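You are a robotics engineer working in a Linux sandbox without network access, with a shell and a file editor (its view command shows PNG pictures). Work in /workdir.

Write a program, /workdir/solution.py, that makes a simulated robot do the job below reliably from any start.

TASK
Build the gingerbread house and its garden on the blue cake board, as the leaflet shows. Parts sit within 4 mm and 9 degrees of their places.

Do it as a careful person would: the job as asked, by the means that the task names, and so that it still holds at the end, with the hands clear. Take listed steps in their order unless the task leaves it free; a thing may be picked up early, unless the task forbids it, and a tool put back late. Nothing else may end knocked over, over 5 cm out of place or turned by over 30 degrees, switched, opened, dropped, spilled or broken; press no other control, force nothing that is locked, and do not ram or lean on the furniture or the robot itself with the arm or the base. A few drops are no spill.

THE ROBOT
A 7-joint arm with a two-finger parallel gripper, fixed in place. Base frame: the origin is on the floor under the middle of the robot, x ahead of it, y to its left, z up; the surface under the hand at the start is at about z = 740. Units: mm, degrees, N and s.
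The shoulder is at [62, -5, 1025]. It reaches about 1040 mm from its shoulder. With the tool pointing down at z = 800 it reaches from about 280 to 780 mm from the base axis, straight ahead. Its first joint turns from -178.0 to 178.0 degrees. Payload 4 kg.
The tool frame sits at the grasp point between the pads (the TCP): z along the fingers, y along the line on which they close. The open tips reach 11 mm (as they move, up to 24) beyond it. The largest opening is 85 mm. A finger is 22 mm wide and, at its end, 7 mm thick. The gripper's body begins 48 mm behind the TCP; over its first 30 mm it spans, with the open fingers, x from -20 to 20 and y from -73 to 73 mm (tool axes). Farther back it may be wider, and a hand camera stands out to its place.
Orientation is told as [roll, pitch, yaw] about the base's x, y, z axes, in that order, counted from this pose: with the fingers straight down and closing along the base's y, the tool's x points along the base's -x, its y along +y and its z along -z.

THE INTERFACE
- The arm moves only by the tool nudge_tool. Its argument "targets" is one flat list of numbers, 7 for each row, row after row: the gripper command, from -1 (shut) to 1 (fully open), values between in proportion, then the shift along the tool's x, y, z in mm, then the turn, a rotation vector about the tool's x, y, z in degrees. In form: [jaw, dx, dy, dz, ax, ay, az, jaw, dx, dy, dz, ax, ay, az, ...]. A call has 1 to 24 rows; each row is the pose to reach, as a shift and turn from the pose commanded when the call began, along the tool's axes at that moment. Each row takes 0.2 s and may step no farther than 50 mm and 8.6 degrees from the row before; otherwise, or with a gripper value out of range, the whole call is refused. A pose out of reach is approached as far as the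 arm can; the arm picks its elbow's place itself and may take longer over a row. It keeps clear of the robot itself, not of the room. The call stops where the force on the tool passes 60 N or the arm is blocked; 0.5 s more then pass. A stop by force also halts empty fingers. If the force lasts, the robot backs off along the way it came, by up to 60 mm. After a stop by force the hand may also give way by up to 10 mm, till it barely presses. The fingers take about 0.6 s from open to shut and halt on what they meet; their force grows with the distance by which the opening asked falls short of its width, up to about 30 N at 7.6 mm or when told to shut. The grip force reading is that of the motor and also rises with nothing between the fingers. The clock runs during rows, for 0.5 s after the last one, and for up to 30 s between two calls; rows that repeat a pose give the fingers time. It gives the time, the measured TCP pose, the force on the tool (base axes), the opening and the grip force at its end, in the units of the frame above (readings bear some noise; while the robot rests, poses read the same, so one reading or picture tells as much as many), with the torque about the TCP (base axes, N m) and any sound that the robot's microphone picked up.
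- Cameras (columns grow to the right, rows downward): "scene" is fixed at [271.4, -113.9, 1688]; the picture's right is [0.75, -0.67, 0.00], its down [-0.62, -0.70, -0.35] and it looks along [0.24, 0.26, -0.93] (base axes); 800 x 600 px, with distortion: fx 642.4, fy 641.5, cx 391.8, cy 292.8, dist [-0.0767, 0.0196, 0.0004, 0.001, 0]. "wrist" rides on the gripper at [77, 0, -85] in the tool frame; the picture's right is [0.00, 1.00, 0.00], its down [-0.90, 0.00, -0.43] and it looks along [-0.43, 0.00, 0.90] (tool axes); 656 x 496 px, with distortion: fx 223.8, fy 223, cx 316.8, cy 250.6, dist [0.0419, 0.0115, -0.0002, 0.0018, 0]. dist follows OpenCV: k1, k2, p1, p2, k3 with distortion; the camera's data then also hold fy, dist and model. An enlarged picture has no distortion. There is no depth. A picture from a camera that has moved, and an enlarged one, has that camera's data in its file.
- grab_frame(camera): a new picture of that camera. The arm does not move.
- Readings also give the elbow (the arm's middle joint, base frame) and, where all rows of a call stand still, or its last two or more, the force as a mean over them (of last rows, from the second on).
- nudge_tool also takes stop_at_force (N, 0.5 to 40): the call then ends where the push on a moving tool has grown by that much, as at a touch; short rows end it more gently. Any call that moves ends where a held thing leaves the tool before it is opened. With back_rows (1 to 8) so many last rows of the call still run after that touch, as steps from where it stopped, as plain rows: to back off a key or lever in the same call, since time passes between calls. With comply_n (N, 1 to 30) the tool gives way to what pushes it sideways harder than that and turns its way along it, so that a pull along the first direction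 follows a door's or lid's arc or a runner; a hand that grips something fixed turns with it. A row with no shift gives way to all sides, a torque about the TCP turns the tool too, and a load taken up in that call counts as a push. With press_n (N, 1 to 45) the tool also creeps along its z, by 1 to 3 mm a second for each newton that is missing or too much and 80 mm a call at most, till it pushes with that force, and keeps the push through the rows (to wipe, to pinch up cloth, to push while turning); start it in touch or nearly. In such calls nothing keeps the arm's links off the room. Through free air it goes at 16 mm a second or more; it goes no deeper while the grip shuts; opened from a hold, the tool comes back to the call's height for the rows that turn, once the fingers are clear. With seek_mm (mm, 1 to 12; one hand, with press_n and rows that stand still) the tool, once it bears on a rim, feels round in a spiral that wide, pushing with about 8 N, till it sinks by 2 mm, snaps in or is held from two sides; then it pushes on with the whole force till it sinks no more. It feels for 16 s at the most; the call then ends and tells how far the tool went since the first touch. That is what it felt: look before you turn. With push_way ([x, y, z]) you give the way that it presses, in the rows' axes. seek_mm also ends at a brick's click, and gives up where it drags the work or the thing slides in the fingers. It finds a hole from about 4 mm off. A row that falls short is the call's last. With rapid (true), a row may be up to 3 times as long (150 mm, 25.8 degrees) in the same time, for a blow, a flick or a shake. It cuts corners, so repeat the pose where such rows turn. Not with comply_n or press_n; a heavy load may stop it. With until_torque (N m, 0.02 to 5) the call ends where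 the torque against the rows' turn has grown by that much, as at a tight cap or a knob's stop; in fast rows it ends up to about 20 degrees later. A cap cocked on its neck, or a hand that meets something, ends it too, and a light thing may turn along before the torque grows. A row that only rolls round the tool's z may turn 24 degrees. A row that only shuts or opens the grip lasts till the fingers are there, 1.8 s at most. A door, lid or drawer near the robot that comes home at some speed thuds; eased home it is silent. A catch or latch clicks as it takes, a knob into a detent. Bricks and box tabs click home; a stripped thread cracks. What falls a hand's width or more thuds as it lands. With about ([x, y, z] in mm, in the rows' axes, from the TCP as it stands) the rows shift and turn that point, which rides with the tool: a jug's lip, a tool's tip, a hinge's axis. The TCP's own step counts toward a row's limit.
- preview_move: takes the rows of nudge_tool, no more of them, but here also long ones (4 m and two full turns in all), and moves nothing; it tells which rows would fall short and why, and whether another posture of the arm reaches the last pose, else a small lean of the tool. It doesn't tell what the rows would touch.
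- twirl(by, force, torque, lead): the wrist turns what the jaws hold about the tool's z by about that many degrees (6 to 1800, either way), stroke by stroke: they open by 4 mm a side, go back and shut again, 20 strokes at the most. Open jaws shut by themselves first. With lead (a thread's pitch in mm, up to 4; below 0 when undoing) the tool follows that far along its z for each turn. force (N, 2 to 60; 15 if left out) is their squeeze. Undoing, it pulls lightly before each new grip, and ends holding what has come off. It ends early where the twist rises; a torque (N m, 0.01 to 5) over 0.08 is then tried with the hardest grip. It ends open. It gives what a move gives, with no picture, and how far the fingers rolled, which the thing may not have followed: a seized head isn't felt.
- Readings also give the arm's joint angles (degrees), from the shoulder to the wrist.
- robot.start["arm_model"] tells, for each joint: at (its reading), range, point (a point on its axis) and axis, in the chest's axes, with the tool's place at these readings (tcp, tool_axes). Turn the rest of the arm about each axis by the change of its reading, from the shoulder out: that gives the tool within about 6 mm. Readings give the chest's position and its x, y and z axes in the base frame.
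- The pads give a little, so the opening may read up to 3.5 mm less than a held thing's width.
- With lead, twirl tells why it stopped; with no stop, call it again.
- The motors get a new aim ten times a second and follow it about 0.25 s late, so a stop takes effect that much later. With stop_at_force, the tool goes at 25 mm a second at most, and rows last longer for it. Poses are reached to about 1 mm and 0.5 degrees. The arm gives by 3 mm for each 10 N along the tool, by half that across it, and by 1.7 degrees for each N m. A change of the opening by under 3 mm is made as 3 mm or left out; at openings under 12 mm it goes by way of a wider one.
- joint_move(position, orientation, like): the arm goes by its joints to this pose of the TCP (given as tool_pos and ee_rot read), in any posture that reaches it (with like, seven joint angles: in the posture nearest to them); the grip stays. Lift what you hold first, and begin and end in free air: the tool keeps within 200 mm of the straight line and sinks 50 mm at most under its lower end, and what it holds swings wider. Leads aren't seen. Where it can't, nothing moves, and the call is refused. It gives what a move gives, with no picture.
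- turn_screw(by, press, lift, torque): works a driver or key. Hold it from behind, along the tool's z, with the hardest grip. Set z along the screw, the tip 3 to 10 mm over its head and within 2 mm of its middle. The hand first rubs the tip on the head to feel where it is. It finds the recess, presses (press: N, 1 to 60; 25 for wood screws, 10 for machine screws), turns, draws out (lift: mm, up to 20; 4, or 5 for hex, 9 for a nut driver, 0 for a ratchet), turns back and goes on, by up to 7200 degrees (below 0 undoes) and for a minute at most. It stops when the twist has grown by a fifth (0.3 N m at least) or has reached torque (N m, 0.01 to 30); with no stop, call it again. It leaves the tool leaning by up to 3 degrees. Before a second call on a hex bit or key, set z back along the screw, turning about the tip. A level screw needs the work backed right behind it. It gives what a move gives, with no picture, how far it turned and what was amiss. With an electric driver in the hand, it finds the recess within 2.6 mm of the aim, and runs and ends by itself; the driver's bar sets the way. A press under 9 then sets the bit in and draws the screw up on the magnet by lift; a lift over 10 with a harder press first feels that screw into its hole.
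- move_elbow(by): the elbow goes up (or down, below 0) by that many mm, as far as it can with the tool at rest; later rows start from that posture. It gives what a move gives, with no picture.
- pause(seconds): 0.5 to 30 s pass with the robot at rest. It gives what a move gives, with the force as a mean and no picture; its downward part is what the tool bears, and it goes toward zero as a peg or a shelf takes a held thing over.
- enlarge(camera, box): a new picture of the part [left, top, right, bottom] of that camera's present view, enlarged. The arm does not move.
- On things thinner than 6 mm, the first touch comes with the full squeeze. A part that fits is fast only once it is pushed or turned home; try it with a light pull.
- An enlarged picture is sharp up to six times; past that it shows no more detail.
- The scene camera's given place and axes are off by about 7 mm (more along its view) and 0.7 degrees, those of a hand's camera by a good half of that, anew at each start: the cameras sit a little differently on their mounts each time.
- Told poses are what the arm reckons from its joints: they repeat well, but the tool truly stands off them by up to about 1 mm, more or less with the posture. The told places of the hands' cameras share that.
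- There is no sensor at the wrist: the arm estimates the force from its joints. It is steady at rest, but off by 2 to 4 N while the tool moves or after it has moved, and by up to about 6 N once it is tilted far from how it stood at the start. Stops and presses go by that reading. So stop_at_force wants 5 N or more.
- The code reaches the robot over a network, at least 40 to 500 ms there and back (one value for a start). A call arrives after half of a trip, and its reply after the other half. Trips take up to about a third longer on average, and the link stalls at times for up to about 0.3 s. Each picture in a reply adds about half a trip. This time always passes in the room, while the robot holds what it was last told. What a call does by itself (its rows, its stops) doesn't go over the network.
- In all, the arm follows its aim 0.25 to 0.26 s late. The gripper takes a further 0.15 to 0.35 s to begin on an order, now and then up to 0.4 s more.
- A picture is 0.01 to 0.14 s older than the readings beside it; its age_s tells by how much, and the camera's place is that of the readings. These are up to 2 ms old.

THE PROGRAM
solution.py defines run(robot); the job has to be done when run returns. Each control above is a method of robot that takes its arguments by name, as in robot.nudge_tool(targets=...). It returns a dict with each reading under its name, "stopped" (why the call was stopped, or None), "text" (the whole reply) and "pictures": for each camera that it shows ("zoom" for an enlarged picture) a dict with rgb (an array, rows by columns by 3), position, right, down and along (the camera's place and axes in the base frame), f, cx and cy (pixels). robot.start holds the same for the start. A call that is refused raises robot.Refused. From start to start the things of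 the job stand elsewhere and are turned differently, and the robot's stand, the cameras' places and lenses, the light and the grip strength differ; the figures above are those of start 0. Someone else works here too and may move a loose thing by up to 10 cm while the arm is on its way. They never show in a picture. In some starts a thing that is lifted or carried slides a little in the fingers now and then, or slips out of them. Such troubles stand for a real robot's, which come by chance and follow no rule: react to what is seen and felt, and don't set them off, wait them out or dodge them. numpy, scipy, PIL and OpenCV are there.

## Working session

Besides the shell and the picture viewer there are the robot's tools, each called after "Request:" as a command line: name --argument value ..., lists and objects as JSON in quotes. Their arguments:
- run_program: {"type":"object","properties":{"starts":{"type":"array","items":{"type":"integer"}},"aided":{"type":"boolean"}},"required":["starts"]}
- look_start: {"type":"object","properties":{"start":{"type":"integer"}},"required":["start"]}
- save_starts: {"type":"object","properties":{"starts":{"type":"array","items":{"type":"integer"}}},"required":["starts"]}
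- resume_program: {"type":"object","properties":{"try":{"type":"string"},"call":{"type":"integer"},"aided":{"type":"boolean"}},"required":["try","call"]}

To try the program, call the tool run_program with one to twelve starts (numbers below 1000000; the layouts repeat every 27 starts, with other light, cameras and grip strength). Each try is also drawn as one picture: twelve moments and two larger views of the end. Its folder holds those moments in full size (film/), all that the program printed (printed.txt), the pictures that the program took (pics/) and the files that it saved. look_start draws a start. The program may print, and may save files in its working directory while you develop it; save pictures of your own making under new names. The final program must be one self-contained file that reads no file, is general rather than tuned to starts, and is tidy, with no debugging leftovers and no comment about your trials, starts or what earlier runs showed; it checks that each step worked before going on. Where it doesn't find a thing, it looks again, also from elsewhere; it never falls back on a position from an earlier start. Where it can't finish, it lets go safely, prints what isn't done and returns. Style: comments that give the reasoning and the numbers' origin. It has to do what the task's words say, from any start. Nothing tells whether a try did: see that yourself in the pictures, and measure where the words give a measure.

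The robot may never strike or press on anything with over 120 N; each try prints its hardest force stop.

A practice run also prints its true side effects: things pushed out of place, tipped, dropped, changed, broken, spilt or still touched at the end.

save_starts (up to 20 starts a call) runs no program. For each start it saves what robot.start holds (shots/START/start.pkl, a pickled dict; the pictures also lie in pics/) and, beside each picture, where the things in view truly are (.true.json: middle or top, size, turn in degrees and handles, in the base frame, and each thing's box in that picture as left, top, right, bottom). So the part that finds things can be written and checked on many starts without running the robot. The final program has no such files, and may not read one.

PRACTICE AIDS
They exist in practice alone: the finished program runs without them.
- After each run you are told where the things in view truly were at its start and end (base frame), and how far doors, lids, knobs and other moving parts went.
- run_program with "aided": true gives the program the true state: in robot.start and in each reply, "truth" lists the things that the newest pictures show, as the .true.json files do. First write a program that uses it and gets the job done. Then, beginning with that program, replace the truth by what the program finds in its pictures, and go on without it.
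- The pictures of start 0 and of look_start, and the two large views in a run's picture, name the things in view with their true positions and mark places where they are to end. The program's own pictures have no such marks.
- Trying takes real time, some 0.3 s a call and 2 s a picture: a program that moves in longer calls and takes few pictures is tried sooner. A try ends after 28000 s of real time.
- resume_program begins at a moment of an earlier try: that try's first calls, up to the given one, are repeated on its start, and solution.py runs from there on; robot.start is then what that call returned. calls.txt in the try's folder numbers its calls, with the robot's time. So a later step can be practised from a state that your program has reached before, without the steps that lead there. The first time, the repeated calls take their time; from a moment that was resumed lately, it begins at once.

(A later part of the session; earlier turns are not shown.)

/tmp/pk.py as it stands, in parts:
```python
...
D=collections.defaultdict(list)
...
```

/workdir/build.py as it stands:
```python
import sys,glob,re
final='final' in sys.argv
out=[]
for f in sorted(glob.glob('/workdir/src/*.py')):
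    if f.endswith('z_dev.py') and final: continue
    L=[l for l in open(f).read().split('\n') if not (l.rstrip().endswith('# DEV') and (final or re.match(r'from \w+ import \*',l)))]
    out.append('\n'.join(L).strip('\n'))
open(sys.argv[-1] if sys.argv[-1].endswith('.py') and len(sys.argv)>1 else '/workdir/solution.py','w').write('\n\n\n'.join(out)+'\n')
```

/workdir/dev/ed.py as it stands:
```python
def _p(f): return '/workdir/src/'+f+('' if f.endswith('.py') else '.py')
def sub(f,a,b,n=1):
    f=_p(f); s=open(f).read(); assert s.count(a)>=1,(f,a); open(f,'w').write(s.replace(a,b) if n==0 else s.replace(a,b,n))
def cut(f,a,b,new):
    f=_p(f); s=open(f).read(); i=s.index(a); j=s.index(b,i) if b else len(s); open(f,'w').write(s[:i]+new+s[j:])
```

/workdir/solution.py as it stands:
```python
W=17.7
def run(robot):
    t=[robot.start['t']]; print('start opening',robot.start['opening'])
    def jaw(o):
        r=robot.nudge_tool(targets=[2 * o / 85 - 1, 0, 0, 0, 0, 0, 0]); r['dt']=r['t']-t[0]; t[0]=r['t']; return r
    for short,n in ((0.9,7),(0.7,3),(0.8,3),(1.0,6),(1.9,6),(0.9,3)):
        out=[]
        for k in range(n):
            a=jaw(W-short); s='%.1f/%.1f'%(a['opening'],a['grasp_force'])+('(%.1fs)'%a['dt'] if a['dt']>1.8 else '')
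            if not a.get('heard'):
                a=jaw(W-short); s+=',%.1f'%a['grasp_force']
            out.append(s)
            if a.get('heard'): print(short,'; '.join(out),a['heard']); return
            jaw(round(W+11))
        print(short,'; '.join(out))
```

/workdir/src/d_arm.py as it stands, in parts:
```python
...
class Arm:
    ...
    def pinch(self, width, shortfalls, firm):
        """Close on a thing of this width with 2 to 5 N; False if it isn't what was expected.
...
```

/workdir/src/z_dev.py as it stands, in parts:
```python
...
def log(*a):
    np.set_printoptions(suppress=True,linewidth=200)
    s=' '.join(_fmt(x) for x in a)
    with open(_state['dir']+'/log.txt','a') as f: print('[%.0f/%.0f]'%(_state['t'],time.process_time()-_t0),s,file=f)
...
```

```bash
cd /workdir && cp bak/solution_final_070.py solution.py && cat >> /tmp/pk2.py <<'EOF'
print('---')
for r in sorted([r for r in rows if r[1]=='17.70' and r[4]==r[4]],key=lambda r:r[4])[:26]:
    L=open('runs/%s/log.txt'%r[0]).read()
    print(r[0],'call',r[2],r[3],'held %.1f min %.1f'%r[4:], [l[:90] for l in L.split('\n') if 'SETBACK' in l and 'roof' in l][:2])
EOF
python /tmp/pk2.py | sed -n '/^---/,$p'; grep -l "SETBACK.*roof.*\(left the tool\|slipped\)" runs/0[34]*/log.txt; grep -n "KNOB\|BLOCK\|FACES\|ENDS\|firm\|\.steps" src/*.py | cut -c1-150
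```

```text
---
063_start1022 call 92 [(0.9, 3.0)] held 0.8 min 0.0 ['[224/42] SETBACK left roof test drop', "[302/61] SETBACK right roof it isn't where it was"]
069_start1008 call 169 [(0.9, 2.8)] held 1.2 min 0.1 ['[288/45] SETBACK left roof test drop', '[496/81] SETBACK right roof test drop']
037_start69 call 97 [(0.9, 1.8)] held 1.2 min 0.8 []
033_start74 call 96 [(0.9, 1.8)] held 1.2 min 1.0 []
063_start1002 call 94 [(0.9, 1.6), (1.1, 2.7)] held 1.3 min 0.2 ['[230/44] SETBACK left roof test drop', '[312/62] SETBACK right roof test drop']
063_start1022 call 148 [(0.9, 3.7)] held 1.4 min 0.1 ['[224/42] SETBACK left roof test drop', "[302/61] SETBACK right roof it isn't where it was"]
037_start92 call 93 [(0.9, 1.8)] held 1.7 min 1.3 []
063_start1025 call 99 [(0.9, 2.1), (1.1, 2.4)] held 1.7 min 0.7 ['[286/42] SETBACK left roof test drop', '[379/59] SETBACK right roof test drop']
036_start63 call 94 [(0.9, 1.3), (1.1, 1.8)] held 1.8 min 1.4 []
039_start81 call 197 [(0.9, 1.9)] held 1.8 min 1.3 ['[289/54] SETBACK left roof it has slipped out of the fingers', "[316/60] SETBACK left roof it isn't to be seen"]
039_start102 call 142 [(0.9, 1.8)] held 1.8 min 1.7 []
037_start97 call 95 [(0.9, 1.9)] held 1.8 min 1.5 []
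033_start58 call 114 [(0.9, 0.5), (1.1, 2.0)] held 1.9 min 1.5 []
033_start60 call 97 [(0.9, 2.0)] held 1.9 min 1.5 []
039_start81 call 117 [(0.9, 1.3), (1.1, 1.4), (1.3, 1.6), (1.5, 2.0)] held 1.9 min 1.9 ['[289/54] SETBACK left roof it has slipped out of the fingers', "[316/60] SETBACK left roof it isn't to be seen"]
033_start58 call 98 [(0.9, 1.4), (1.1, 2.0)] held 2.0 min 1.9 []
041_start152 call 114 [(0.9, 2.3)] held 2.0 min 1.8 []
036_start66 call 95 [(0.9, 1.9)] held 2.0 min 1.8 []
039_start81 call 181 [(0.9, 1.9)] held 2.0 min 1.8 ['[289/54] SETBACK left roof it has slipped out of the fingers', "[316/60] SETBACK left roof it isn't to be seen"]
033_start71 call 146 [(0.9, 2.7)] held 2.0 min 1.4 []
035_start62 call 116 [(0.9, 1.0), (1.1, 1.9)] held 2.0 min 1.5 []
041_start33 call 109 [(0.9, 0.7), (1.1, 2.5)] held 2.1 min 1.5 []
035_start98 call 124 [(0.9, 2.6)] held 2.1 min 1.7 []
068_start1008 call 126 [(0.9, 2.4)] held 2.1 min 1.7 ['[284/43] SETBACK left roof test drop', '[422/66] SETBACK right roof test drop']
036_start63 call 111 [(0.9, 1.2), (1.1, 1.6), (1.3, 2.1)] held 2.1 min 1.8 []
068_start1025 call 284 [(0.9, 2.3)] held 2.1 min 1.6 ['[316/40] SETBACK left roof test drop', '[483/80] SETBACK left roof the arm fell short of its aim: no reason given']
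runs/039_start81/log.txt
src/d_arm.py:175:    def pinch(self, width, shortfalls, firm):
src/d_arm.py:186:            if self.squeeze > (1.2 if short == shortfalls[-1] else firm):
src/e_parts.py:8:# x, y and z, and firm is the squeeze (N) that is enough.
src/e_parts.py:9:Contact = collections.namedtuple("Contact", "steps play firm", defaults=[1.7])
src/e_parts.py:10:FACES = Contact((0.75, 0.85, 0.95), (0.3, 0.4, 0.3))
src/e_parts.py:11:ENDS = Contact(np.arange(-0.5, 2.7, 0.25), (1, 4, 1))
src/e_parts.py:12:BLOCK = Contact(np.arange(0.9, 2.2, 0.2), (0.5, 3, 0.5))
src/e_parts.py:13:KNOB = Contact(BLOCK.steps, (1, 3, 3), 2.2)          # it tapers upward, and a roof is heavy
src/e_parts.py:14:BALL = Contact((2.0, 2.5, 3.0, 3.5), (3, 4, 3))      # boiled sugar takes a firmer grip
src/e_parts.py:92:    ends = (point, X, width, ENDS)
src/e_parts.py:107:        held += grips(edge, closing, width * cos + thick * sin, ENDS, either_way(0, 35, 50), [4, 3, 2], [-7, 7],
src/e_parts.py:116:    held = grips(height * Z, Y, THICK, FACES, either_way(0, 15, 30, 45, 55, 65), bites)
src/e_parts.py:160:    ways = (BLOCK, either_way(0, 20, 35, 45, 55, 70, 90, 110, 125, 135, 160, 180), [8, 5], [0, -5, 5])
src/e_parts.py:173:        held += grips(edge, Z, ROOF_THICK, FACES, either_way(0, 15, 30), [11, 8], cost=2, way=way)
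src/e_parts.py:178:        knob = (17 * Z, axis, 17.7, KNOB)
src/g_finder.py:287:        log("confirm", part.name, found)  # DEV
src/g_finder.py:290:    def confirm(self, part, view, freedom=None, least=GOOD):
src/g_finder.py:380:        if not (part.kind.flat or grip.contact is FACES):
src/i_builder.py:25:        seen = self.finder.confirm(part, view)
src/i_builder.py:35:        if not arm.pinch(grip.width, grip.contact.steps, grip.contact.firm):
src/i_builder.py:70:                finder.confirm(guide, view, (0.7, 0.25, 0.2, 0.25, 0.2, 0.25), 0.8)
```

```bash
cd /workdir && sed -n 212,240p runs/039_start81/log.txt | cut -c1-190; sed -n 1,16p src/e_parts.py; sed -n 26,40p src/i_builder.py
```

```text
[279/53]    arm [427.6, -69.1, 784.5] [0.0, 0.4, -149.9] o29.6 g0.0 F[0.4, -0.1, -0.9] q[-12, 34, -2, 120, 2, 26, 39]   [-0.07 -0.03 -0.    0.07  0.08 -0.13]
[280/53]    arm [427.6, -69.1, 784.5] [0.0, 0.4, -149.9] o17.7 g2.0 F[0.5, -0.1, -0.9] q[-12, 34, -2, 120, 2, 26, 39]   [-0.06 -0.02 -0.    0.07  0.07 -0.12]
[280/53] pinch 17.70 1.50 17.70 2.00
[284/53]    arm [499.1, 64.5, 909.9] [14.9, -5.6, 174.4] o16.3 g0.1 F[0.3, 0.1, -0.7] q[24, 34, 12, 90, 6, 68, -21]   [ 0.66  0.25  0.1  -0.08  0.04  0.1 ]
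[287/53]    arm [577.3, 212.2, 890.1] [21.5, 32.5, 130.9] o16.3 g0.0 F[-0.8, 1.7, -2.3] q[51, 59, 31, 56, 8, 86, -87]   [-0.08 -1.03  0.78 -0.06  0.27 -0.01]
[289/53]    arm [577.2, 212.0, 891.0] [21.4, 32.5, 130.9] o16.3 g0.0 F[-0.6, 2.3, -2.6] q[39, 57, 2, 56, 30, 91, -99]   [ 0.49 -0.27  0.04  0.05  0.25 -0.01]
[289/53] MOVED gingerbread roof piece [426.0, -65.0, 762.0] 4.00 0 pic 40
[289/53] hold q0.01/0.00 s0.00 n127 [-0.31  0.02 -0.13  0.12 -1.92 -0.12] true-est [ 142.8  -75.9 -245.2] tilt 0/37 yaw 0.0/-85
[289/54] SETBACK left roof it has slipped out of the fingers
[290/54]    arm [577.1, 212.1, 890.7] [21.5, 32.5, 130.9] o16.3 g0.1 F[-0.6, 2.3, -2.6] q[39, 57, 2, 56, 30, 91, -99]   [ 0.11 -0.27  0.2  -0.06  0.23 -0.01]
[292/54]    arm [577.1, 212.2, 890.8] [21.4, 32.5, 130.6] o29.6 g0.2 F[-0.5, 2.0, -2.5] q[39, 57, 2, 55, 30, 91, -100]   [ 0.08 -0.23  0.02 -0.11  0.12  0.22]
[294/54]    arm [574.8, 239.5, 926.3] [21.4, 32.5, 130.6] o29.6 g0.1 F[-0.9, 2.1, -2.5] q[41, 58, 2, 47, 29, 98, -97]   [ 0.3   0.1   0.17 -0.1   0.11  0.21]
[298/54]    arm [304.9, 244.0, 1099.9] [0.2, 20.0, -141.3] o29.6 g0.1 F[0.2, -0.9, -1.0] q[23, -10, -20, 108, -2, 61, -4]   [ 0.45 -0.19  0.27 -0.18  0.   -0.06]
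[300/54]    arm [373.4, 112.1, 1100.0] [0.0, 20.2, -163.3] o29.6 g0.0 F[-0.7, -0.4, -0.6] q[12, -12, -6, 110, -1, 61, -2]   [-0.13 -0.48 -0.05  0.02  0.2  -0.06]
[303/54]    arm [387.4, -36.7, 1099.7] [0.0, 20.2, 174.6] o29.6 g0.0 F[0.3, -0.5, -1.3] q[2, -12, 7, 111, 2, 61, -1]   [-0.92  0.35 -0.01 -0.01  0.2   0.04]
[303/55] board q0.90/0.80 s0.68 n4379 at [528.3 158.  754. ] ypr [-85.8  -0.   -0. ]
[303/55] slotted holder q0.79/0.58 s0.54 n745 at [482.7 387.2 749.9] ypr [-0.5 -0.  -0. ]
[303/55] flat holder q0.78/0.63 s0.54 n1037 at [462.9 -69.1 750.1] ypr [-0.2 -0.   0. ]
[303/55] confirm window gable q0.94/0.93 s0.82 n286 at [620.1 163.8 753.9] ypr [-85.8  -0.1   0.4]
[303/55] confirm door gable q0.73/0.57 s0.53 n372 at [541.9 158.5 754. ] ypr [94.3 -0.  -0.4]
[303/56] confirm left side piece q0.90/0.70 s0.78 n106 at [577.2 204.8 753.9] ypr [ 4.3  0.  -0.5]
[303/56] confirm right side piece q0.90/0.76 s0.74 n94 at [584.  119.7 753.9] ypr [ 4. -0.  2.]
[303/56] confirm right roof q0.88/0.71 s0.62 n536 at [520.1 -69.  749.5] ypr [-0.  -0.   0.3]
[303/56] confirm chimney q0.92/0.84 s0.67 n249 at [637.7 -63.7 751. ] ypr [105.5   0.5  90.7]
[303/56] confirm forked tree half q0.93/0.70 s0.65 n174 at [482.6 387.2 749.9] ypr [89.4 -0.  -0.3]
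[303/56] confirm pointed tree half q0.92/0.61 s0.66 n193 at [527.9 386.6 749.9] ypr [88.6 -0.  -0.4]
[303/57] confirm red lollipop q1.00/0.98 s0.83 n232 at [ 578.5 -117.4  762.2] ypr [ 75.7 -79.7   1.2]
[303/57] confirm yellow lollipop q0.73/0.55 s0.36 n181 at [601.4 -25.3 806.6] ypr [-0.1  5.1  2.7]
[303/57] confirm figure q0.87/0.76 s0.53 n180 at [438.3 387.3 749.1] ypr [88.9  0.  -0.5]
from d_arm import *  # DEV

# ------------------------------------------------------------------ the parts and the ways to hold them

# What the pads close on. steps tells by how much the opening asked falls short of the width,
# one try after the other; where the width between the pads is less sure, the tries begin
# earlier and go on longer. play is how far the part may turn in the fingers about the tool's
# x, y and z, and firm is the squeeze (N) that is enough.
Contact = collections.namedtuple("Contact", "steps play firm", defaults=[1.7])
FACES = Contact((0.75, 0.85, 0.95), (0.3, 0.4, 0.3))
ENDS = Contact(np.arange(-0.5, 2.7, 0.25), (1, 4, 1))
BLOCK = Contact(np.arange(0.9, 2.2, 0.2), (0.5, 3, 0.5))
KNOB = Contact(BLOCK.steps, (1, 3, 3), 2.2)          # it tapers upward, and a roof is heavy
BALL = Contact((2.0, 2.5, 3.0, 3.5), (3, 4, 3))      # boiled sugar takes a firmer grip
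ROD = Contact((0.75, 1.25, 2.0), (1, 3, 1))

        log("take", true_off(part, part.T))  # DEV
        show("take " + part.name, [view], [(part.solid, part.T)])  # DEV
        if not seen:
            part.base = None
            raise Setback("it isn't where it was")
        tool = part.T @ grip.T
        bench.grip, part.base = grip, None
        self.jolted = self.checked = False
        arm.follow([tool @ STANDOFF @ pose(15 * Z), tool], 10, stop_at_force=TOUCH)
        if not arm.pinch(grip.width, grip.contact.steps, grip.contact.firm):
            raise Setback("the fingers didn't close on it")
        bench.held, bench.trued = part, False
        bench.gripped = bench.in_hand = inv(arm.T) @ part.T

    def target(self, part, move):
```

```bash
cd /workdir && cat > dev/pinch_probe.py <<'EOF'
W=22
def run(robot):
    t=[robot.start['t']]; print('start opening',robot.start['opening'])
    def jaw(o):
        r=robot.nudge_tool(targets=[2 * o / 85 - 1, 0, 0, 0, 0, 0, 0]); r['dt']=r['t']-t[0]; t[0]=r['t']; return r
    for short,n in ((0.9,8),(0.95,8),(1.0,8),(1.1,10),(1.9,6),(1.2,8),(1.3,8),(1.5,8)):
        out=[]
        for k in range(n):
            a=jaw(W-short); out.append('%.1f/%.1f'%(a['opening'],a['grasp_force'])+('(%.1fs)'%a['dt'] if a['dt']>1.8 else ''))
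            if a.get('heard'): print(short,'; '.join(out),a['heard']); return
            jaw(round(W+11))
        print(short,'; '.join(out))
EOF
cp dev/pinch_probe.py solution.py; cat >> /tmp/pk.py <<'EOF'
print('means')
for w in (7.0,17.7,22.0,32.0):
    a=[o for r,seq in D[w] for s,o,g in seq[-1:] if g>1.2 and s<1.6 and r>'033']; print(w,len(a),np.mean(a).round(2),np.std(a).round(2))
EOF
python /tmp/pk.py | tail -5; sed -n 125,128p runs/037_start100/calls.txt; grep -B2 -m1 "pinch 22 0.90" runs/037_start100/log.txt | cut -c1-100; sed -n 131,134p runs/033_start58/calls.txt;  grep -B2 -m1 "pinch 22 0.90" runs/033_start58/log.txt | cut -c1-100
```

```text
means
7.0 593 6.94 0.22
17.7 174 17.66 0.14
22.0 52 22.03 0.07
32.0 11 31.97 0.09
125 285.0 s enlarge
126 288.0 s nudge_tool
127 289.2 s nudge_tool
128 290.3 s nudge_tool
[288/47]    arm [647.8, 31.6, 787.9] [-0.4, 0.0, -90.2] o33.6 g0.0 F[0.0, 0.7, 0.5] q[2, 53, -1, 73,
[289/47]    arm [647.9, 31.6, 788.0] [-0.3, 0.0, -90.2] o22.1 g0.8 F[0.1, 0.6, 0.6] q[2, 53, -1, 73,
[289/47] pinch 22 0.90 22.10 0.80
131 302.9 s enlarge
132 305.8 s nudge_tool
133 307.1 s nudge_tool
134 308.2 s nudge_tool
[306/55]    arm [647.7, 88.9, 788.1] [0.0, -0.2, -92.4] o33.6 g0.1 F[0.6, 0.2, 1.9] q[11, 53, 5, 72,
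[307/55]    arm [647.7, 88.8, 788.3] [0.0, -0.2, -92.4] o21.9 g0.5 F[0.7, 0.1, 2.1] q[11, 53, 5, 72,
[307/55] pinch 22 0.90 21.90 0.50
```

Request:
resume_program --try "runs/037_start100" --call 126

```text
start 100: the program ran to its end; ended at 453 s after 128 calls; force stops 0; side effects: none; picture: runs/086_start100/film.png
truly, at the start (base frame, mm): blue cake board middle [461.0, 259.0, 754.0], turned 97.0 degrees; gingerbread window gable middle [619.0, 498.0, 803.0], turned -90.0 degrees; gingerbread door gable middle [664.0, 498.0, 803.0], turned -90.0 degrees; gingerbread side piece middle [394.0, 498.0, 781.0], turned -90.0 degrees; gingerbread side piece middle [439.0, 498.0, 781.0], turned -90.0 degrees; gingerbread roof piece middle [478.0, 32.0, 762.0], turned 0.0 degrees; gingerbread roof piece middle [570.0, 32.0, 762.0], turned 0.0 degrees; gingerbread chimney middle [648.0, 32.0, 768.0], turned -90.0 degrees; forked tree half middle [529.0, 498.0, 783.0], turned -90.0 degrees; pointed tree half middle [574.0, 498.0, 793.0], turned -90.0 degrees; gingerbread figure middle [484.0, 498.0, 783.0], turned -90.0 degrees; red lollipop middle [647.0, -16.0, 784.0], turned -90.0 degrees; yellow lollipop middle [650.0, 77.0, 784.0], turned -90.0 degrees; gingerbread fence middle [373.0, 32.0, 766.0], turned -90.0 degrees; gingerbread fence middle [415.0, 32.0, 766.0], turned -90.0 degrees; peg block middle [380.0, -130.0, 760.0], turned -90.0 degrees
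truly, at the end (base frame, mm): blue cake board middle [461.0, 259.0, 754.0], turned 97.0 degrees; gingerbread window gable middle [370.0, 247.0, 807.0], turned -83.0 degrees; gingerbread door gable middle [448.0, 256.0, 807.0], turned -83.0 degrees; gingerbread side piece middle [403.0, 296.0, 785.0], turned -173.0 degrees; gingerbread roof piece middle [413.0, 215.0, 847.0], turned 97.0 degrees; gingerbread roof piece middle [405.0, 289.0, 847.0], turned -83.0 degrees; gingerbread chimney middle [647.0, 32.0, 768.0], turned -90.0 degrees; forked tree half middle [529.0, 498.0, 783.0], turned -90.0 degrees; pointed tree half middle [574.0, 498.0, 793.0], turned -90.0 degrees; gingerbread figure middle [484.0, 498.0, 783.0], turned -90.0 degrees; red lollipop middle [646.0, -17.0, 784.0], turned -89.0 degrees; yellow lollipop middle [650.0, 76.0, 784.0], turned -90.0 degrees; gingerbread fence middle [373.0, 32.0, 766.0], turned -90.0 degrees; gingerbread fence middle [415.0, 32.0, 766.0], turned -90.0 degrees; flat holder middle [513.0, 32.0, 752.0], turned -90.0 degrees; folded t-shirt middle [563.0, -153.0, 771.0], turned -89.0 degrees
start opening 33.6
0.9 22.1/0.5; 22.1/2.0; 22.1/1.9; 22.1/1.6; 22.1/2.0; 22.1/2.0; 22.1/1.9; 22.1/2.2
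0.95 22.1/2.1; 22.1/1.9; 22.1/2.0; 22.1/2.0; 22.1/2.0; 22.1/2.0; 22.1/1.5; 22.1/1.9
1.0 22.1/1.7; 22.1/1.7; 22.1/1.6; 22.1/1.1; 22.1/2.0; 22.1/2.2; 22.1/1.8; 22.1/2.1
1.1 22.1/1.8; 22.1/1.9; 22.1/1.8; 22.1/2.4; 22.1/1.9; 22.1/2.1; 22.1/1.6; 22.1/1.3; 22.1/1.6; 22.1/1.6
1.9 22.1/5.7; 22.1/5.7; 22.1/6.4; 22.1/5.7; 22.1/6.2; 22.1/5.3
1.2 22.1/2.5; 22.1/4.1(1.9s); 22.1/8.0; 22.1/2.4; 22.1/4.0(2.0s); 22.1/4.0(2.1s); 22.1/3.9(1.9s); 22.1/3.4(1.9s)
1.3 22.1/4.1(2.1s); 22.1/4.1(2.0s); 22.1/3.6(1.8s); 22.1/3.8(1.9s); 22.1/3.7(1.9s); 22.1/4.4(2.4s); 22.1/3.9(1.9s); 22.1/4.5(1.9s)
1.5 22.1/5.6; 22.1/6.0; 22.1/5.9; 22.1/5.9; 22.1/6.1; 22.1/5.8; 22.1/5.9; 22.1/5.6
```

Request:
resume_program --try "runs/033_start58" --call 132

```text
start 58: the program ran to its end; ended at 459 s after 128 calls; force stops 0; side effects: none; picture: runs/087_start58/film.png
truly, at the start (base frame, mm): blue cake board middle [587.0, 319.0, 754.0], turned -90.0 degrees; gingerbread window gable middle [611.0, 548.0, 803.0], turned -87.0 degrees; gingerbread door gable middle [656.0, 550.0, 803.0], turned -87.0 degrees; gingerbread side piece middle [386.0, 538.0, 781.0], turned -87.0 degrees; gingerbread side piece middle [431.0, 540.0, 781.0], turned -87.0 degrees; gingerbread roof piece middle [478.0, 96.0, 762.0], turned -2.0 degrees; gingerbread roof piece middle [570.0, 92.0, 762.0], turned -2.0 degrees; gingerbread chimney middle [647.0, 89.0, 768.0], turned -92.0 degrees; forked tree half middle [521.0, 544.0, 783.0], turned -87.0 degrees; pointed tree half middle [566.0, 546.0, 793.0], turned -87.0 degrees; gingerbread figure middle [476.0, 542.0, 783.0], turned -87.0 degrees; red lollipop middle [627.0, 49.0, 757.0], turned 9.0 degrees; yellow lollipop middle [665.0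, 153.0, 753.0], turned 72.0 degrees; gingerbread fence middle [373.0, 100.0, 766.0], turned -92.0 degrees; gingerbread fence middle [415.0, 98.0, 766.0], turned -92.0 degrees; dolly peg middle [400.0, 651.0, 747.0], turned -85.0 degrees
truly, at the end (base frame, mm): blue cake board middle [587.0, 319.0, 754.0], turned -90.0 degrees; gingerbread window gable middle [679.0, 319.0, 807.0], turned -90.0 degrees; gingerbread door gable middle [600.0, 320.0, 807.0], turned -91.0 degrees; gingerbread roof piece middle [640.0, 357.0, 847.0], turned 89.0 degrees; gingerbread roof piece middle [638.0, 282.0, 847.0], turned 89.0 degrees; gingerbread chimney middle [647.0, 89.0, 768.0], turned -92.0 degrees; forked tree half middle [521.0, 544.0, 783.0], turned -87.0 degrees; pointed tree half middle [566.0, 546.0, 793.0], turned -87.0 degrees; gingerbread figure middle [476.0, 542.0, 783.0], turned -87.0 degrees; red lollipop middle [627.0, 49.0, 757.0], turned 9.0 degrees; yellow lollipop middle [666.0, 153.0, 753.0], turned 71.0 degrees; gingerbread fence middle [373.0, 100.0, 766.0], turned -92.0 degrees; gingerbread fence middle [415.0, 98.0, 766.0], turned -92.0 degrees; flat holder middle [513.0, 95.0, 752.0], turned -92.0 degrees; folded t-shirt middle [563.0, -103.0, 771.0], turned -89.0 degrees; folded t-shirt middle [561.0, -100.0, 750.0], turned -91.0 degrees
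start opening 33.6
0.9 21.9/1.0; 21.9/2.6; 21.9/2.4; 21.9/1.9; 21.9/2.0; 21.9/2.2; 21.9/2.5; 21.9/2.0
0.95 21.9/2.1; 21.9/1.9; 21.9/2.2; 21.9/1.8; 21.9/2.3; 21.9/2.2; 21.9/2.1; 21.9/1.8
1.0 21.9/1.7; 21.9/2.1; 21.9/1.9; 21.9/2.0; 21.9/2.2; 21.9/2.6; 21.9/1.9; 21.9/2.5
1.1 21.9/2.6; 21.9/2.2; 21.9/1.8; 21.9/2.1; 21.9/1.9; 21.9/2.2; 21.9/2.1; 21.9/1.7; 21.9/2.2; 21.9/1.7
1.9 21.9/4.3; 21.9/4.5; 21.9/4.6; 21.9/4.4; 21.9/4.2; 21.9/4.6
1.2 21.9/2.6; 21.9/2.4; 21.9/1.9; 21.9/2.3; 21.9/2.0; 21.9/1.7; 21.9/1.4; 21.9/1.6
1.3 21.9/2.2; 21.9/2.3; 21.9/2.3; 21.9/2.4; 21.9/1.8; 21.9/2.0; 21.9/2.8; 21.9/1.6
1.5 21.9/4.8(2.0s); 21.9/9.0; 21.9/2.8; 21.9/4.9(2.1s); 21.9/8.5; 21.9/2.3; 21.9/4.4(1.9s); 21.9/8.3
```

```bash
cd /workdir && python - <<'EOF'
import glob,re
n=0
for f in sorted(glob.glob('runs/*/log.txt')):
    L=open(f).read().split('\n')
    for i,l in enumerate(L):
        if '] pinch' in l and 'stopped' in L[i-1]: print(f,L[i-1][-110:],'|',l); n+=1
print(n,'stops within pinches')
import sys; sys.path.insert(0,'dev')
from ed import sub
sub('src/d_arm.py','''    def pinch(self, width, shortfalls, firm):
        """Close on a thing of this width with 2 to 5 N; False if it isn't what was expected.

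        The pads' give keeps the squeeze that low while the opening asked lies 0.7 to 1 mm under
        the width. Beyond that come 20 N, which snap gingerbread, so the ask goes down in small
        steps. Changes of under 3 mm aren't made as asked, so each try starts from the open hand.
        """
        wide = self.asked
        for short in shortfalls:
''','''    def pinch(self, width, contact):
        """Close on a thing of this width with 2 to 5 N; False if it isn't what was expected.

        The pads' give keeps the squeeze that low while the opening asked lies 0.7 to 1 mm under
        the width. Beyond that come 20 N, which snap gingerbread, so the ask goes down in small
        steps. Changes of under 3 mm aren't made as asked, so each try starts from the open hand.
        """
        wide = self.asked
        for short, enough in zip(contact.steps, contact.enough):
''')
sub('src/d_arm.py','''            if self.squeeze > (1.2 if short == shortfalls[-1] else firm):
                return abs(self.opening - width) < 2
            self.jaw(wide)
''','''            if self.squeeze > enough:
                return abs(self.opening - width) < 2
            if self.stopped:
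                break
            self.jaw(wide)
''')
sub('src/i_builder.py','arm.pinch(grip.width, grip.contact.steps, grip.contact.firm)','arm.pinch(grip.width, grip.contact)')
sub('src/e_parts.py','''# earlier and go on longer. play is how far the part may turn in the fingers about the tool's
# x, y and z, and firm is the squeeze (N) that is enough.
Contact = collections.namedtuple("Contact", "steps play firm", defaults=[1.7])
FACES = Contact((0.75, 0.85, 0.95), (0.3, 0.4, 0.3))
ENDS = Contact(np.arange(-0.5, 2.7, 0.25), (1, 4, 1))
BLOCK = Contact(np.arange(0.9, 2.2, 0.2), (0.5, 3, 0.5))
KNOB = Contact(BLOCK.steps, (1, 3, 3), 2.2)          # it tapers upward, and a roof is heavy
BALL = Contact((2.0, 2.5, 3.0, 3.5), (3, 4, 3))      # boiled sugar takes a firmer grip
ROD = Contact((0.75, 1.25, 2.0), (1, 3, 1))
''','''# earlier and go on longer. enough is the squeeze (N) that will do at each try; 1.2 N still carries
# any part. play is how far the part may turn in the fingers about the tool's x, y and z.
Contact = collections.namedtuple("Contact", "steps enough play")
FACES = Contact((0.75, 0.85, 0.95), (1.7, 1.7, 1.2), (0.3, 0.4, 0.3))
ENDS = Contact(np.arange(-0.5, 2.7, 0.25), [1.7] * 12 + [1.2], (1, 4, 1))
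# From 1 to 1.5 mm under the width the jaws go on shoving with their 20 N and hold no better for it.
# So a weak closing is made again, not deeper. The last resort lies well beyond, where the shove is brief.
BLOCK = Contact((0.9, 0.95, 0.95, 0.95, 0.95, 1.9), (1.7, 1.7, 1.7, 1.5, 1.2, 1.2), (0.5, 3, 0.5))
KNOB = Contact(BLOCK.steps, (2.2, 2.0, 1.8, 1.6, 1.2, 1.2), (1, 3, 3))     # it tapers, and a roof is heavy
BALL = Contact((2.0, 2.5, 3.0, 3.5), (1.7, 1.7, 1.7, 1.2), (3, 4, 3))      # boiled sugar takes a firmer grip
ROD = Contact((0.75, 1.25, 2.0), (1.7, 1.7, 1.2), (1, 3, 1))
''')
EOF
grep -n "contact\b\|contact\[" src/*.py | grep -v "^src/e_parts.py:\(2\|3\)" | cut -c1-140; python build.py final && diff bak/solution_final_070.py solution.py; python dev/unused.py; awk 'length>120' solution.py | wc -l; grep -c "DEV\|log(" solution.py; python -c "
import numpy as np; print(len(np.arange(-0.5, 2.7, 0.25)))"
```

```text
0 stops within pinches
src/g_finder.py:376:            return best_fit(part.solid, starts, [bare], (*shift, *grip.contact.play), others, (2, 4), tool @ grip.pivot)
src/g_finder.py:380:        if not (part.kind.flat or grip.contact is FACES):
src/i_builder.py:35:        if not arm.pinch(grip.width, grip.contact.steps, grip.contact.firm):
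0
3
13Traceback (most recent call last):
  File "<stdin>", line 10, in <module>
  File "/workdir/dev/ed.py", line 3, in sub
    f=_p(f); s=open(f).read(); assert s.count(a)>=1,(f,a); open(f,'w').write(s.replace(a,b) if n==0 else s.replace(a,b,n))
               ~~~~^^^
FileNotFoundError: [Errno 2] No such file or directory: '/workdir/src/src/d_arm.py'
Traceback (most recent call last):
  File "/workdir/dev/unused.py", line 2, in <module>
    src=open(sys.argv[1]).read(); t=ast.parse(src)
             ~~~~~~~~^^^
IndexError: list index out of range
```

```bash
cd /workdir && python - <<'EOF'
import sys; sys.path.insert(0,'dev')
from ed import sub
sub('d_arm.py','def pinch(self, width, shortfalls, firm):','def pinch(self, width, contact):')
sub('d_arm.py','        for short in shortfalls:\n','        for short, enough in zip(contact.steps, contact.enough):\n')
sub('d_arm.py','''            if self.squeeze > (1.2 if short == shortfalls[-1] else firm):
                return abs(self.opening - width) < 2
            self.jaw(wide)
''','''            if self.squeeze > enough:
                return abs(self.opening - width) < 2
            if self.stopped:
                break
            self.jaw(wide)
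''')
sub('i_builder.py','arm.pinch(grip.width, grip.contact.steps, grip.contact.firm)','arm.pinch(grip.width, grip.contact)')
sub('e_parts.py','''# earlier and go on longer. play is how far the part may turn in the fingers about the tool's
# x, y and z, and firm is the squeeze (N) that is enough.
Contact = collections.namedtuple("Contact", "steps play firm", defaults=[1.7])
FACES = Contact((0.75, 0.85, 0.95), (0.3, 0.4, 0.3))
ENDS = Contact(np.arange(-0.5, 2.7, 0.25), (1, 4, 1))
BLOCK = Contact(np.arange(0.9, 2.2, 0.2), (0.5, 3, 0.5))
KNOB = Contact(BLOCK.steps, (1, 3, 3), 2.2)          # it tapers upward, and a roof is heavy
BALL = Contact((2.0, 2.5, 3.0, 3.5), (3, 4, 3))      # boiled sugar takes a firmer grip
ROD = Contact((0.75, 1.25, 2.0), (1, 3, 1))
''','''# earlier and go on longer. enough is the squeeze (N) that will do at each try; empty fingers read
# a quarter of the least. play is how far the part may turn in the fingers about the tool's x, y and z.
Contact = collections.namedtuple("Contact", "steps enough play")
FACES = Contact((0.75, 0.85, 0.95), (1.7, 1.7, 1.2), (0.3, 0.4, 0.3))
ENDS = Contact(np.arange(-0.5, 2.7, 0.25), [1.7] * 12 + [1.2], (1, 4, 1))
# From 1 to 1.5 mm under the width the jaws go on shoving with their 20 N and hold little better for it.
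# So a weak closing is made again, not deeper. The last resort lies well beyond, where the shove is brief.
BLOCK = Contact((0.9, 0.95, 0.95, 0.95, 0.95, 1.9), (1.7, 1.7, 1.7, 1.5, 1.2, 1.2), (0.5, 3, 0.5))
KNOB = Contact(BLOCK.steps, (2.2, 2.0, 1.8, 1.6, 1.2, 1.2), (1, 3, 3))     # it tapers, and a roof is heavy
BALL = Contact((2.0, 2.5, 3.0, 3.5), (1.7, 1.7, 1.7, 1.2), (3, 4, 3))      # boiled sugar takes a firmer grip
ROD = Contact((0.75, 1.25, 2.0), (1.7, 1.7, 1.2), (1, 3, 1))
''')
EOF
python build.py final && diff bak/solution_final_070.py solution.py; python dev/unused.py solution.py; awk 'length>120' solution.py | wc -l; grep -n "DEV\|log(" solution.py; md5sum solution.py; cp solution.py bak/solution_final_088.py; cp -r src bak/src_088
```

```text
1055c1055
<     def pinch(self, width, shortfalls, firm):
---
>     def pinch(self, width, contact):
1063c1063
<         for short in shortfalls:
---
>         for short, enough in zip(contact.steps, contact.enough):
1065c1065
<             if self.squeeze > (1.2 if short == shortfalls[-1] else firm):
---
>             if self.squeeze > enough:
1066a1067,1068
>             if self.stopped:
>                 break
1091,1099c1093,1103
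< # earlier and go on longer. play is how far the part may turn in the fingers about the tool's
< # x, y and z, and firm is the squeeze (N) that is enough.
< Contact = collections.namedtuple("Contact", "steps play firm", defaults=[1.7])
< FACES = Contact((0.75, 0.85, 0.95), (0.3, 0.4, 0.3))
< ENDS = Contact(np.arange(-0.5, 2.7, 0.25), (1, 4, 1))
< BLOCK = Contact(np.arange(0.9, 2.2, 0.2), (0.5, 3, 0.5))
< KNOB = Contact(BLOCK.steps, (1, 3, 3), 2.2)          # it tapers upward, and a roof is heavy
< BALL = Contact((2.0, 2.5, 3.0, 3.5), (3, 4, 3))      # boiled sugar takes a firmer grip
< ROD = Contact((0.75, 1.25, 2.0), (1, 3, 1))
---
> # earlier and go on longer. enough is the squeeze (N) that will do at each try; empty fingers read
> # a quarter of the least. play is how far the part may turn in the fingers about the tool's x, y and z.
> Contact = collections.namedtuple("Contact", "steps enough play")
> FACES = Contact((0.75, 0.85, 0.95), (1.7, 1.7, 1.2), (0.3, 0.4, 0.3))
> ENDS = Contact(np.arange(-0.5, 2.7, 0.25), [1.7] * 12 + [1.2], (1, 4, 1))
> # From 1 to 1.5 mm under the width the jaws go on shoving with their 20 N and hold little better for it.
> # So a weak closing is made again, not deeper. The last resort lies well beyond, where the shove is brief.
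> BLOCK = Contact((0.9, 0.95, 0.95, 0.95, 0.95, 1.9), (1.7, 1.7, 1.7, 1.5, 1.2, 1.2), (0.5, 3, 0.5))
> KNOB = Contact(BLOCK.steps, (2.2, 2.0, 1.8, 1.6, 1.2, 1.2), (1, 3, 3))     # it tapers, and a roof is heavy
> BALL = Contact((2.0, 2.5, 3.0, 3.5), (1.7, 1.7, 1.7, 1.2), (3, 4, 3))      # boiled sugar takes a firmer grip
> ROD = Contact((0.75, 1.25, 2.0), (1.7, 1.7, 1.2), (1, 3, 1))
2235c2239
<         if not arm.pinch(grip.width, grip.contact.steps, grip.contact.firm):
---
>         if not arm.pinch(grip.width, grip.contact):
unused def run 2441
2449 lines
0
480:# Colours as ranges of u = log(red / green) and v = log(green / blue), which
577:            log = np.log(self.smooth(1.0) + 6)
1972:        # log(red / blue) is about -0.33 for the board and 0 for the stick.
831705b29bfdc80487392ece44cf6179  solution.py
```

```bash
cd /workdir && python - <<'EOF'
import sys; sys.path.insert(0,'dev')
from ed import sub
sub('e_parts.py','''# earlier and go on longer. enough is the squeeze (N) that will do at each try; empty fingers read
# a quarter of the least. play is how far the part may turn in the fingers about the tool's x, y and z.
''','''# earlier and go on longer. enough is the squeeze that will do at each try: at least 1.2 N, four
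# times what empty fingers read. play is how far the part may turn in the fingers about the tool's
# x, y and z.
''')
EOF
python build.py final && python -m py_compile solution.py && md5sum solution.py && cp solution.py bak/solution_final_088.py && rm -r bak/src_088 && cp -r src bak/src_088 && sed -n 1,22p solution.py && sed -n 1055,1106p solution.py
```

```text
534381d4a31c88331577b85846cc61db  solution.py
"""Builds the gingerbread house and its garden on the blue cake board.

Each thing is modelled as a solid, and is found by fitting its edges to pictures of the hand camera.
Wide pictures give the board, the two holders and the leaflet; nearer ones correct the camera's mount.
Then the parts are built in, in the leaflet's order: gables, side pieces, roofs, chimney, tree,
lollipops, figure, fences. Each is checked just before it is taken, pinched gently, measured in
the fingers together with its place, set down, and measured again once it has been let go. After any
setback everything is looked at anew, and the work goes on with the first part that isn't in place.
"""

import collections
import contextlib
import copy
import itertools
from functools import lru_cache

import cv2
import numpy as np
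from scipy.spatial.transform import Rotation

# ------------------------------------------------------------------ poses
# A pose is a 4 x 4 matrix; lengths are in mm and angles in degrees.
    def pinch(self, width, contact):
        """Close on a thing of this width with 2 to 5 N; False if it isn't what was expected.

        The pads' give keeps the squeeze that low while the opening asked lies 0.7 to 1 mm under
        the width. Beyond that come 20 N, which snap gingerbread, so the ask goes down in small
        steps. Changes of under 3 mm aren't made as asked, so each try starts from the open hand.
        """
        wide = self.asked
        for short, enough in zip(contact.steps, contact.enough):
            self.jaw(width - short)
            if self.squeeze > enough:
                return abs(self.opening - width) < 2
            if self.stopped:
                break
            self.jaw(wide)
        return False

    def look(self, points, margin):
        """An enlarged hand picture of the part of the view that holds these points."""
        lens = self.lens
        p = apply(inv(self.T @ self.camera), points)
        p = p[:, :2] / p[:, 2:].clip(20)
        p *= 1 + lens["dist"][0] * np.sum(p ** 2, 1, keepdims=True).clip(0, 3)
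        uv = p * lens["f"] + (lens["cx"], lens["cy"])
        size = np.array(lens["rgb"].shape[1::-1])
        low, high = (uv.min(0) - margin).clip(0, size), (uv.max(0) + margin).clip(0, size)
        half = size / 2 * np.clip(((high - low) / size).max(), 1 / 5, 1)
        middle = ((low + high) / 2).clip(half, size - half)
        box = np.r_[middle - half, middle + half].round().astype(int)
        picture = self.call("enlarge", camera="wrist", box=box.tolist())["pictures"]["zoom"]
        view = View(picture, camera_pose(picture) @ self.mount, self.cast)
        return view


# ------------------------------------------------------------------ the parts and the ways to hold them

# What the pads close on. steps tells by how much the opening asked falls short of the width,
# one try after the other; where the width between the pads is less sure, the tries begin
# earlier and go on longer. enough is the squeeze that will do at each try: at least 1.2 N, four
# times what empty fingers read. play is how far the part may turn in the fingers about the tool's
# x, y and z.
Contact = collections.namedtuple("Contact", "steps enough play")
FACES = Contact((0.75, 0.85, 0.95), (1.7, 1.7, 1.2), (0.3, 0.4, 0.3))
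ENDS = Contact(np.arange(-0.5, 2.7, 0.25), [1.7] * 12 + [1.2], (1, 4, 1))
# From 1 to 1.5 mm under the width the jaws go on shoving with their 20 N and hold little better for it.
# So a weak closing is made again, not deeper. The last resort lies well beyond, where the shove is brief.
BLOCK = Contact((0.9, 0.95, 0.95, 0.95, 0.95, 1.9), (1.7, 1.7, 1.7, 1.5, 1.2, 1.2), (0.5, 3, 0.5))
KNOB = Contact(BLOCK.steps, (2.2, 2.0, 1.8, 1.6, 1.2, 1.2), (1, 3, 3))     # it tapers, and a roof is heavy
BALL = Contact((2.0, 2.5, 3.0, 3.5), (1.7, 1.7, 1.7, 1.2), (3, 4, 3))      # boiled sugar takes a firmer grip
ROD = Contact((0.75, 1.25, 2.0), (1.7, 1.7, 1.2), (1, 3, 1))
```

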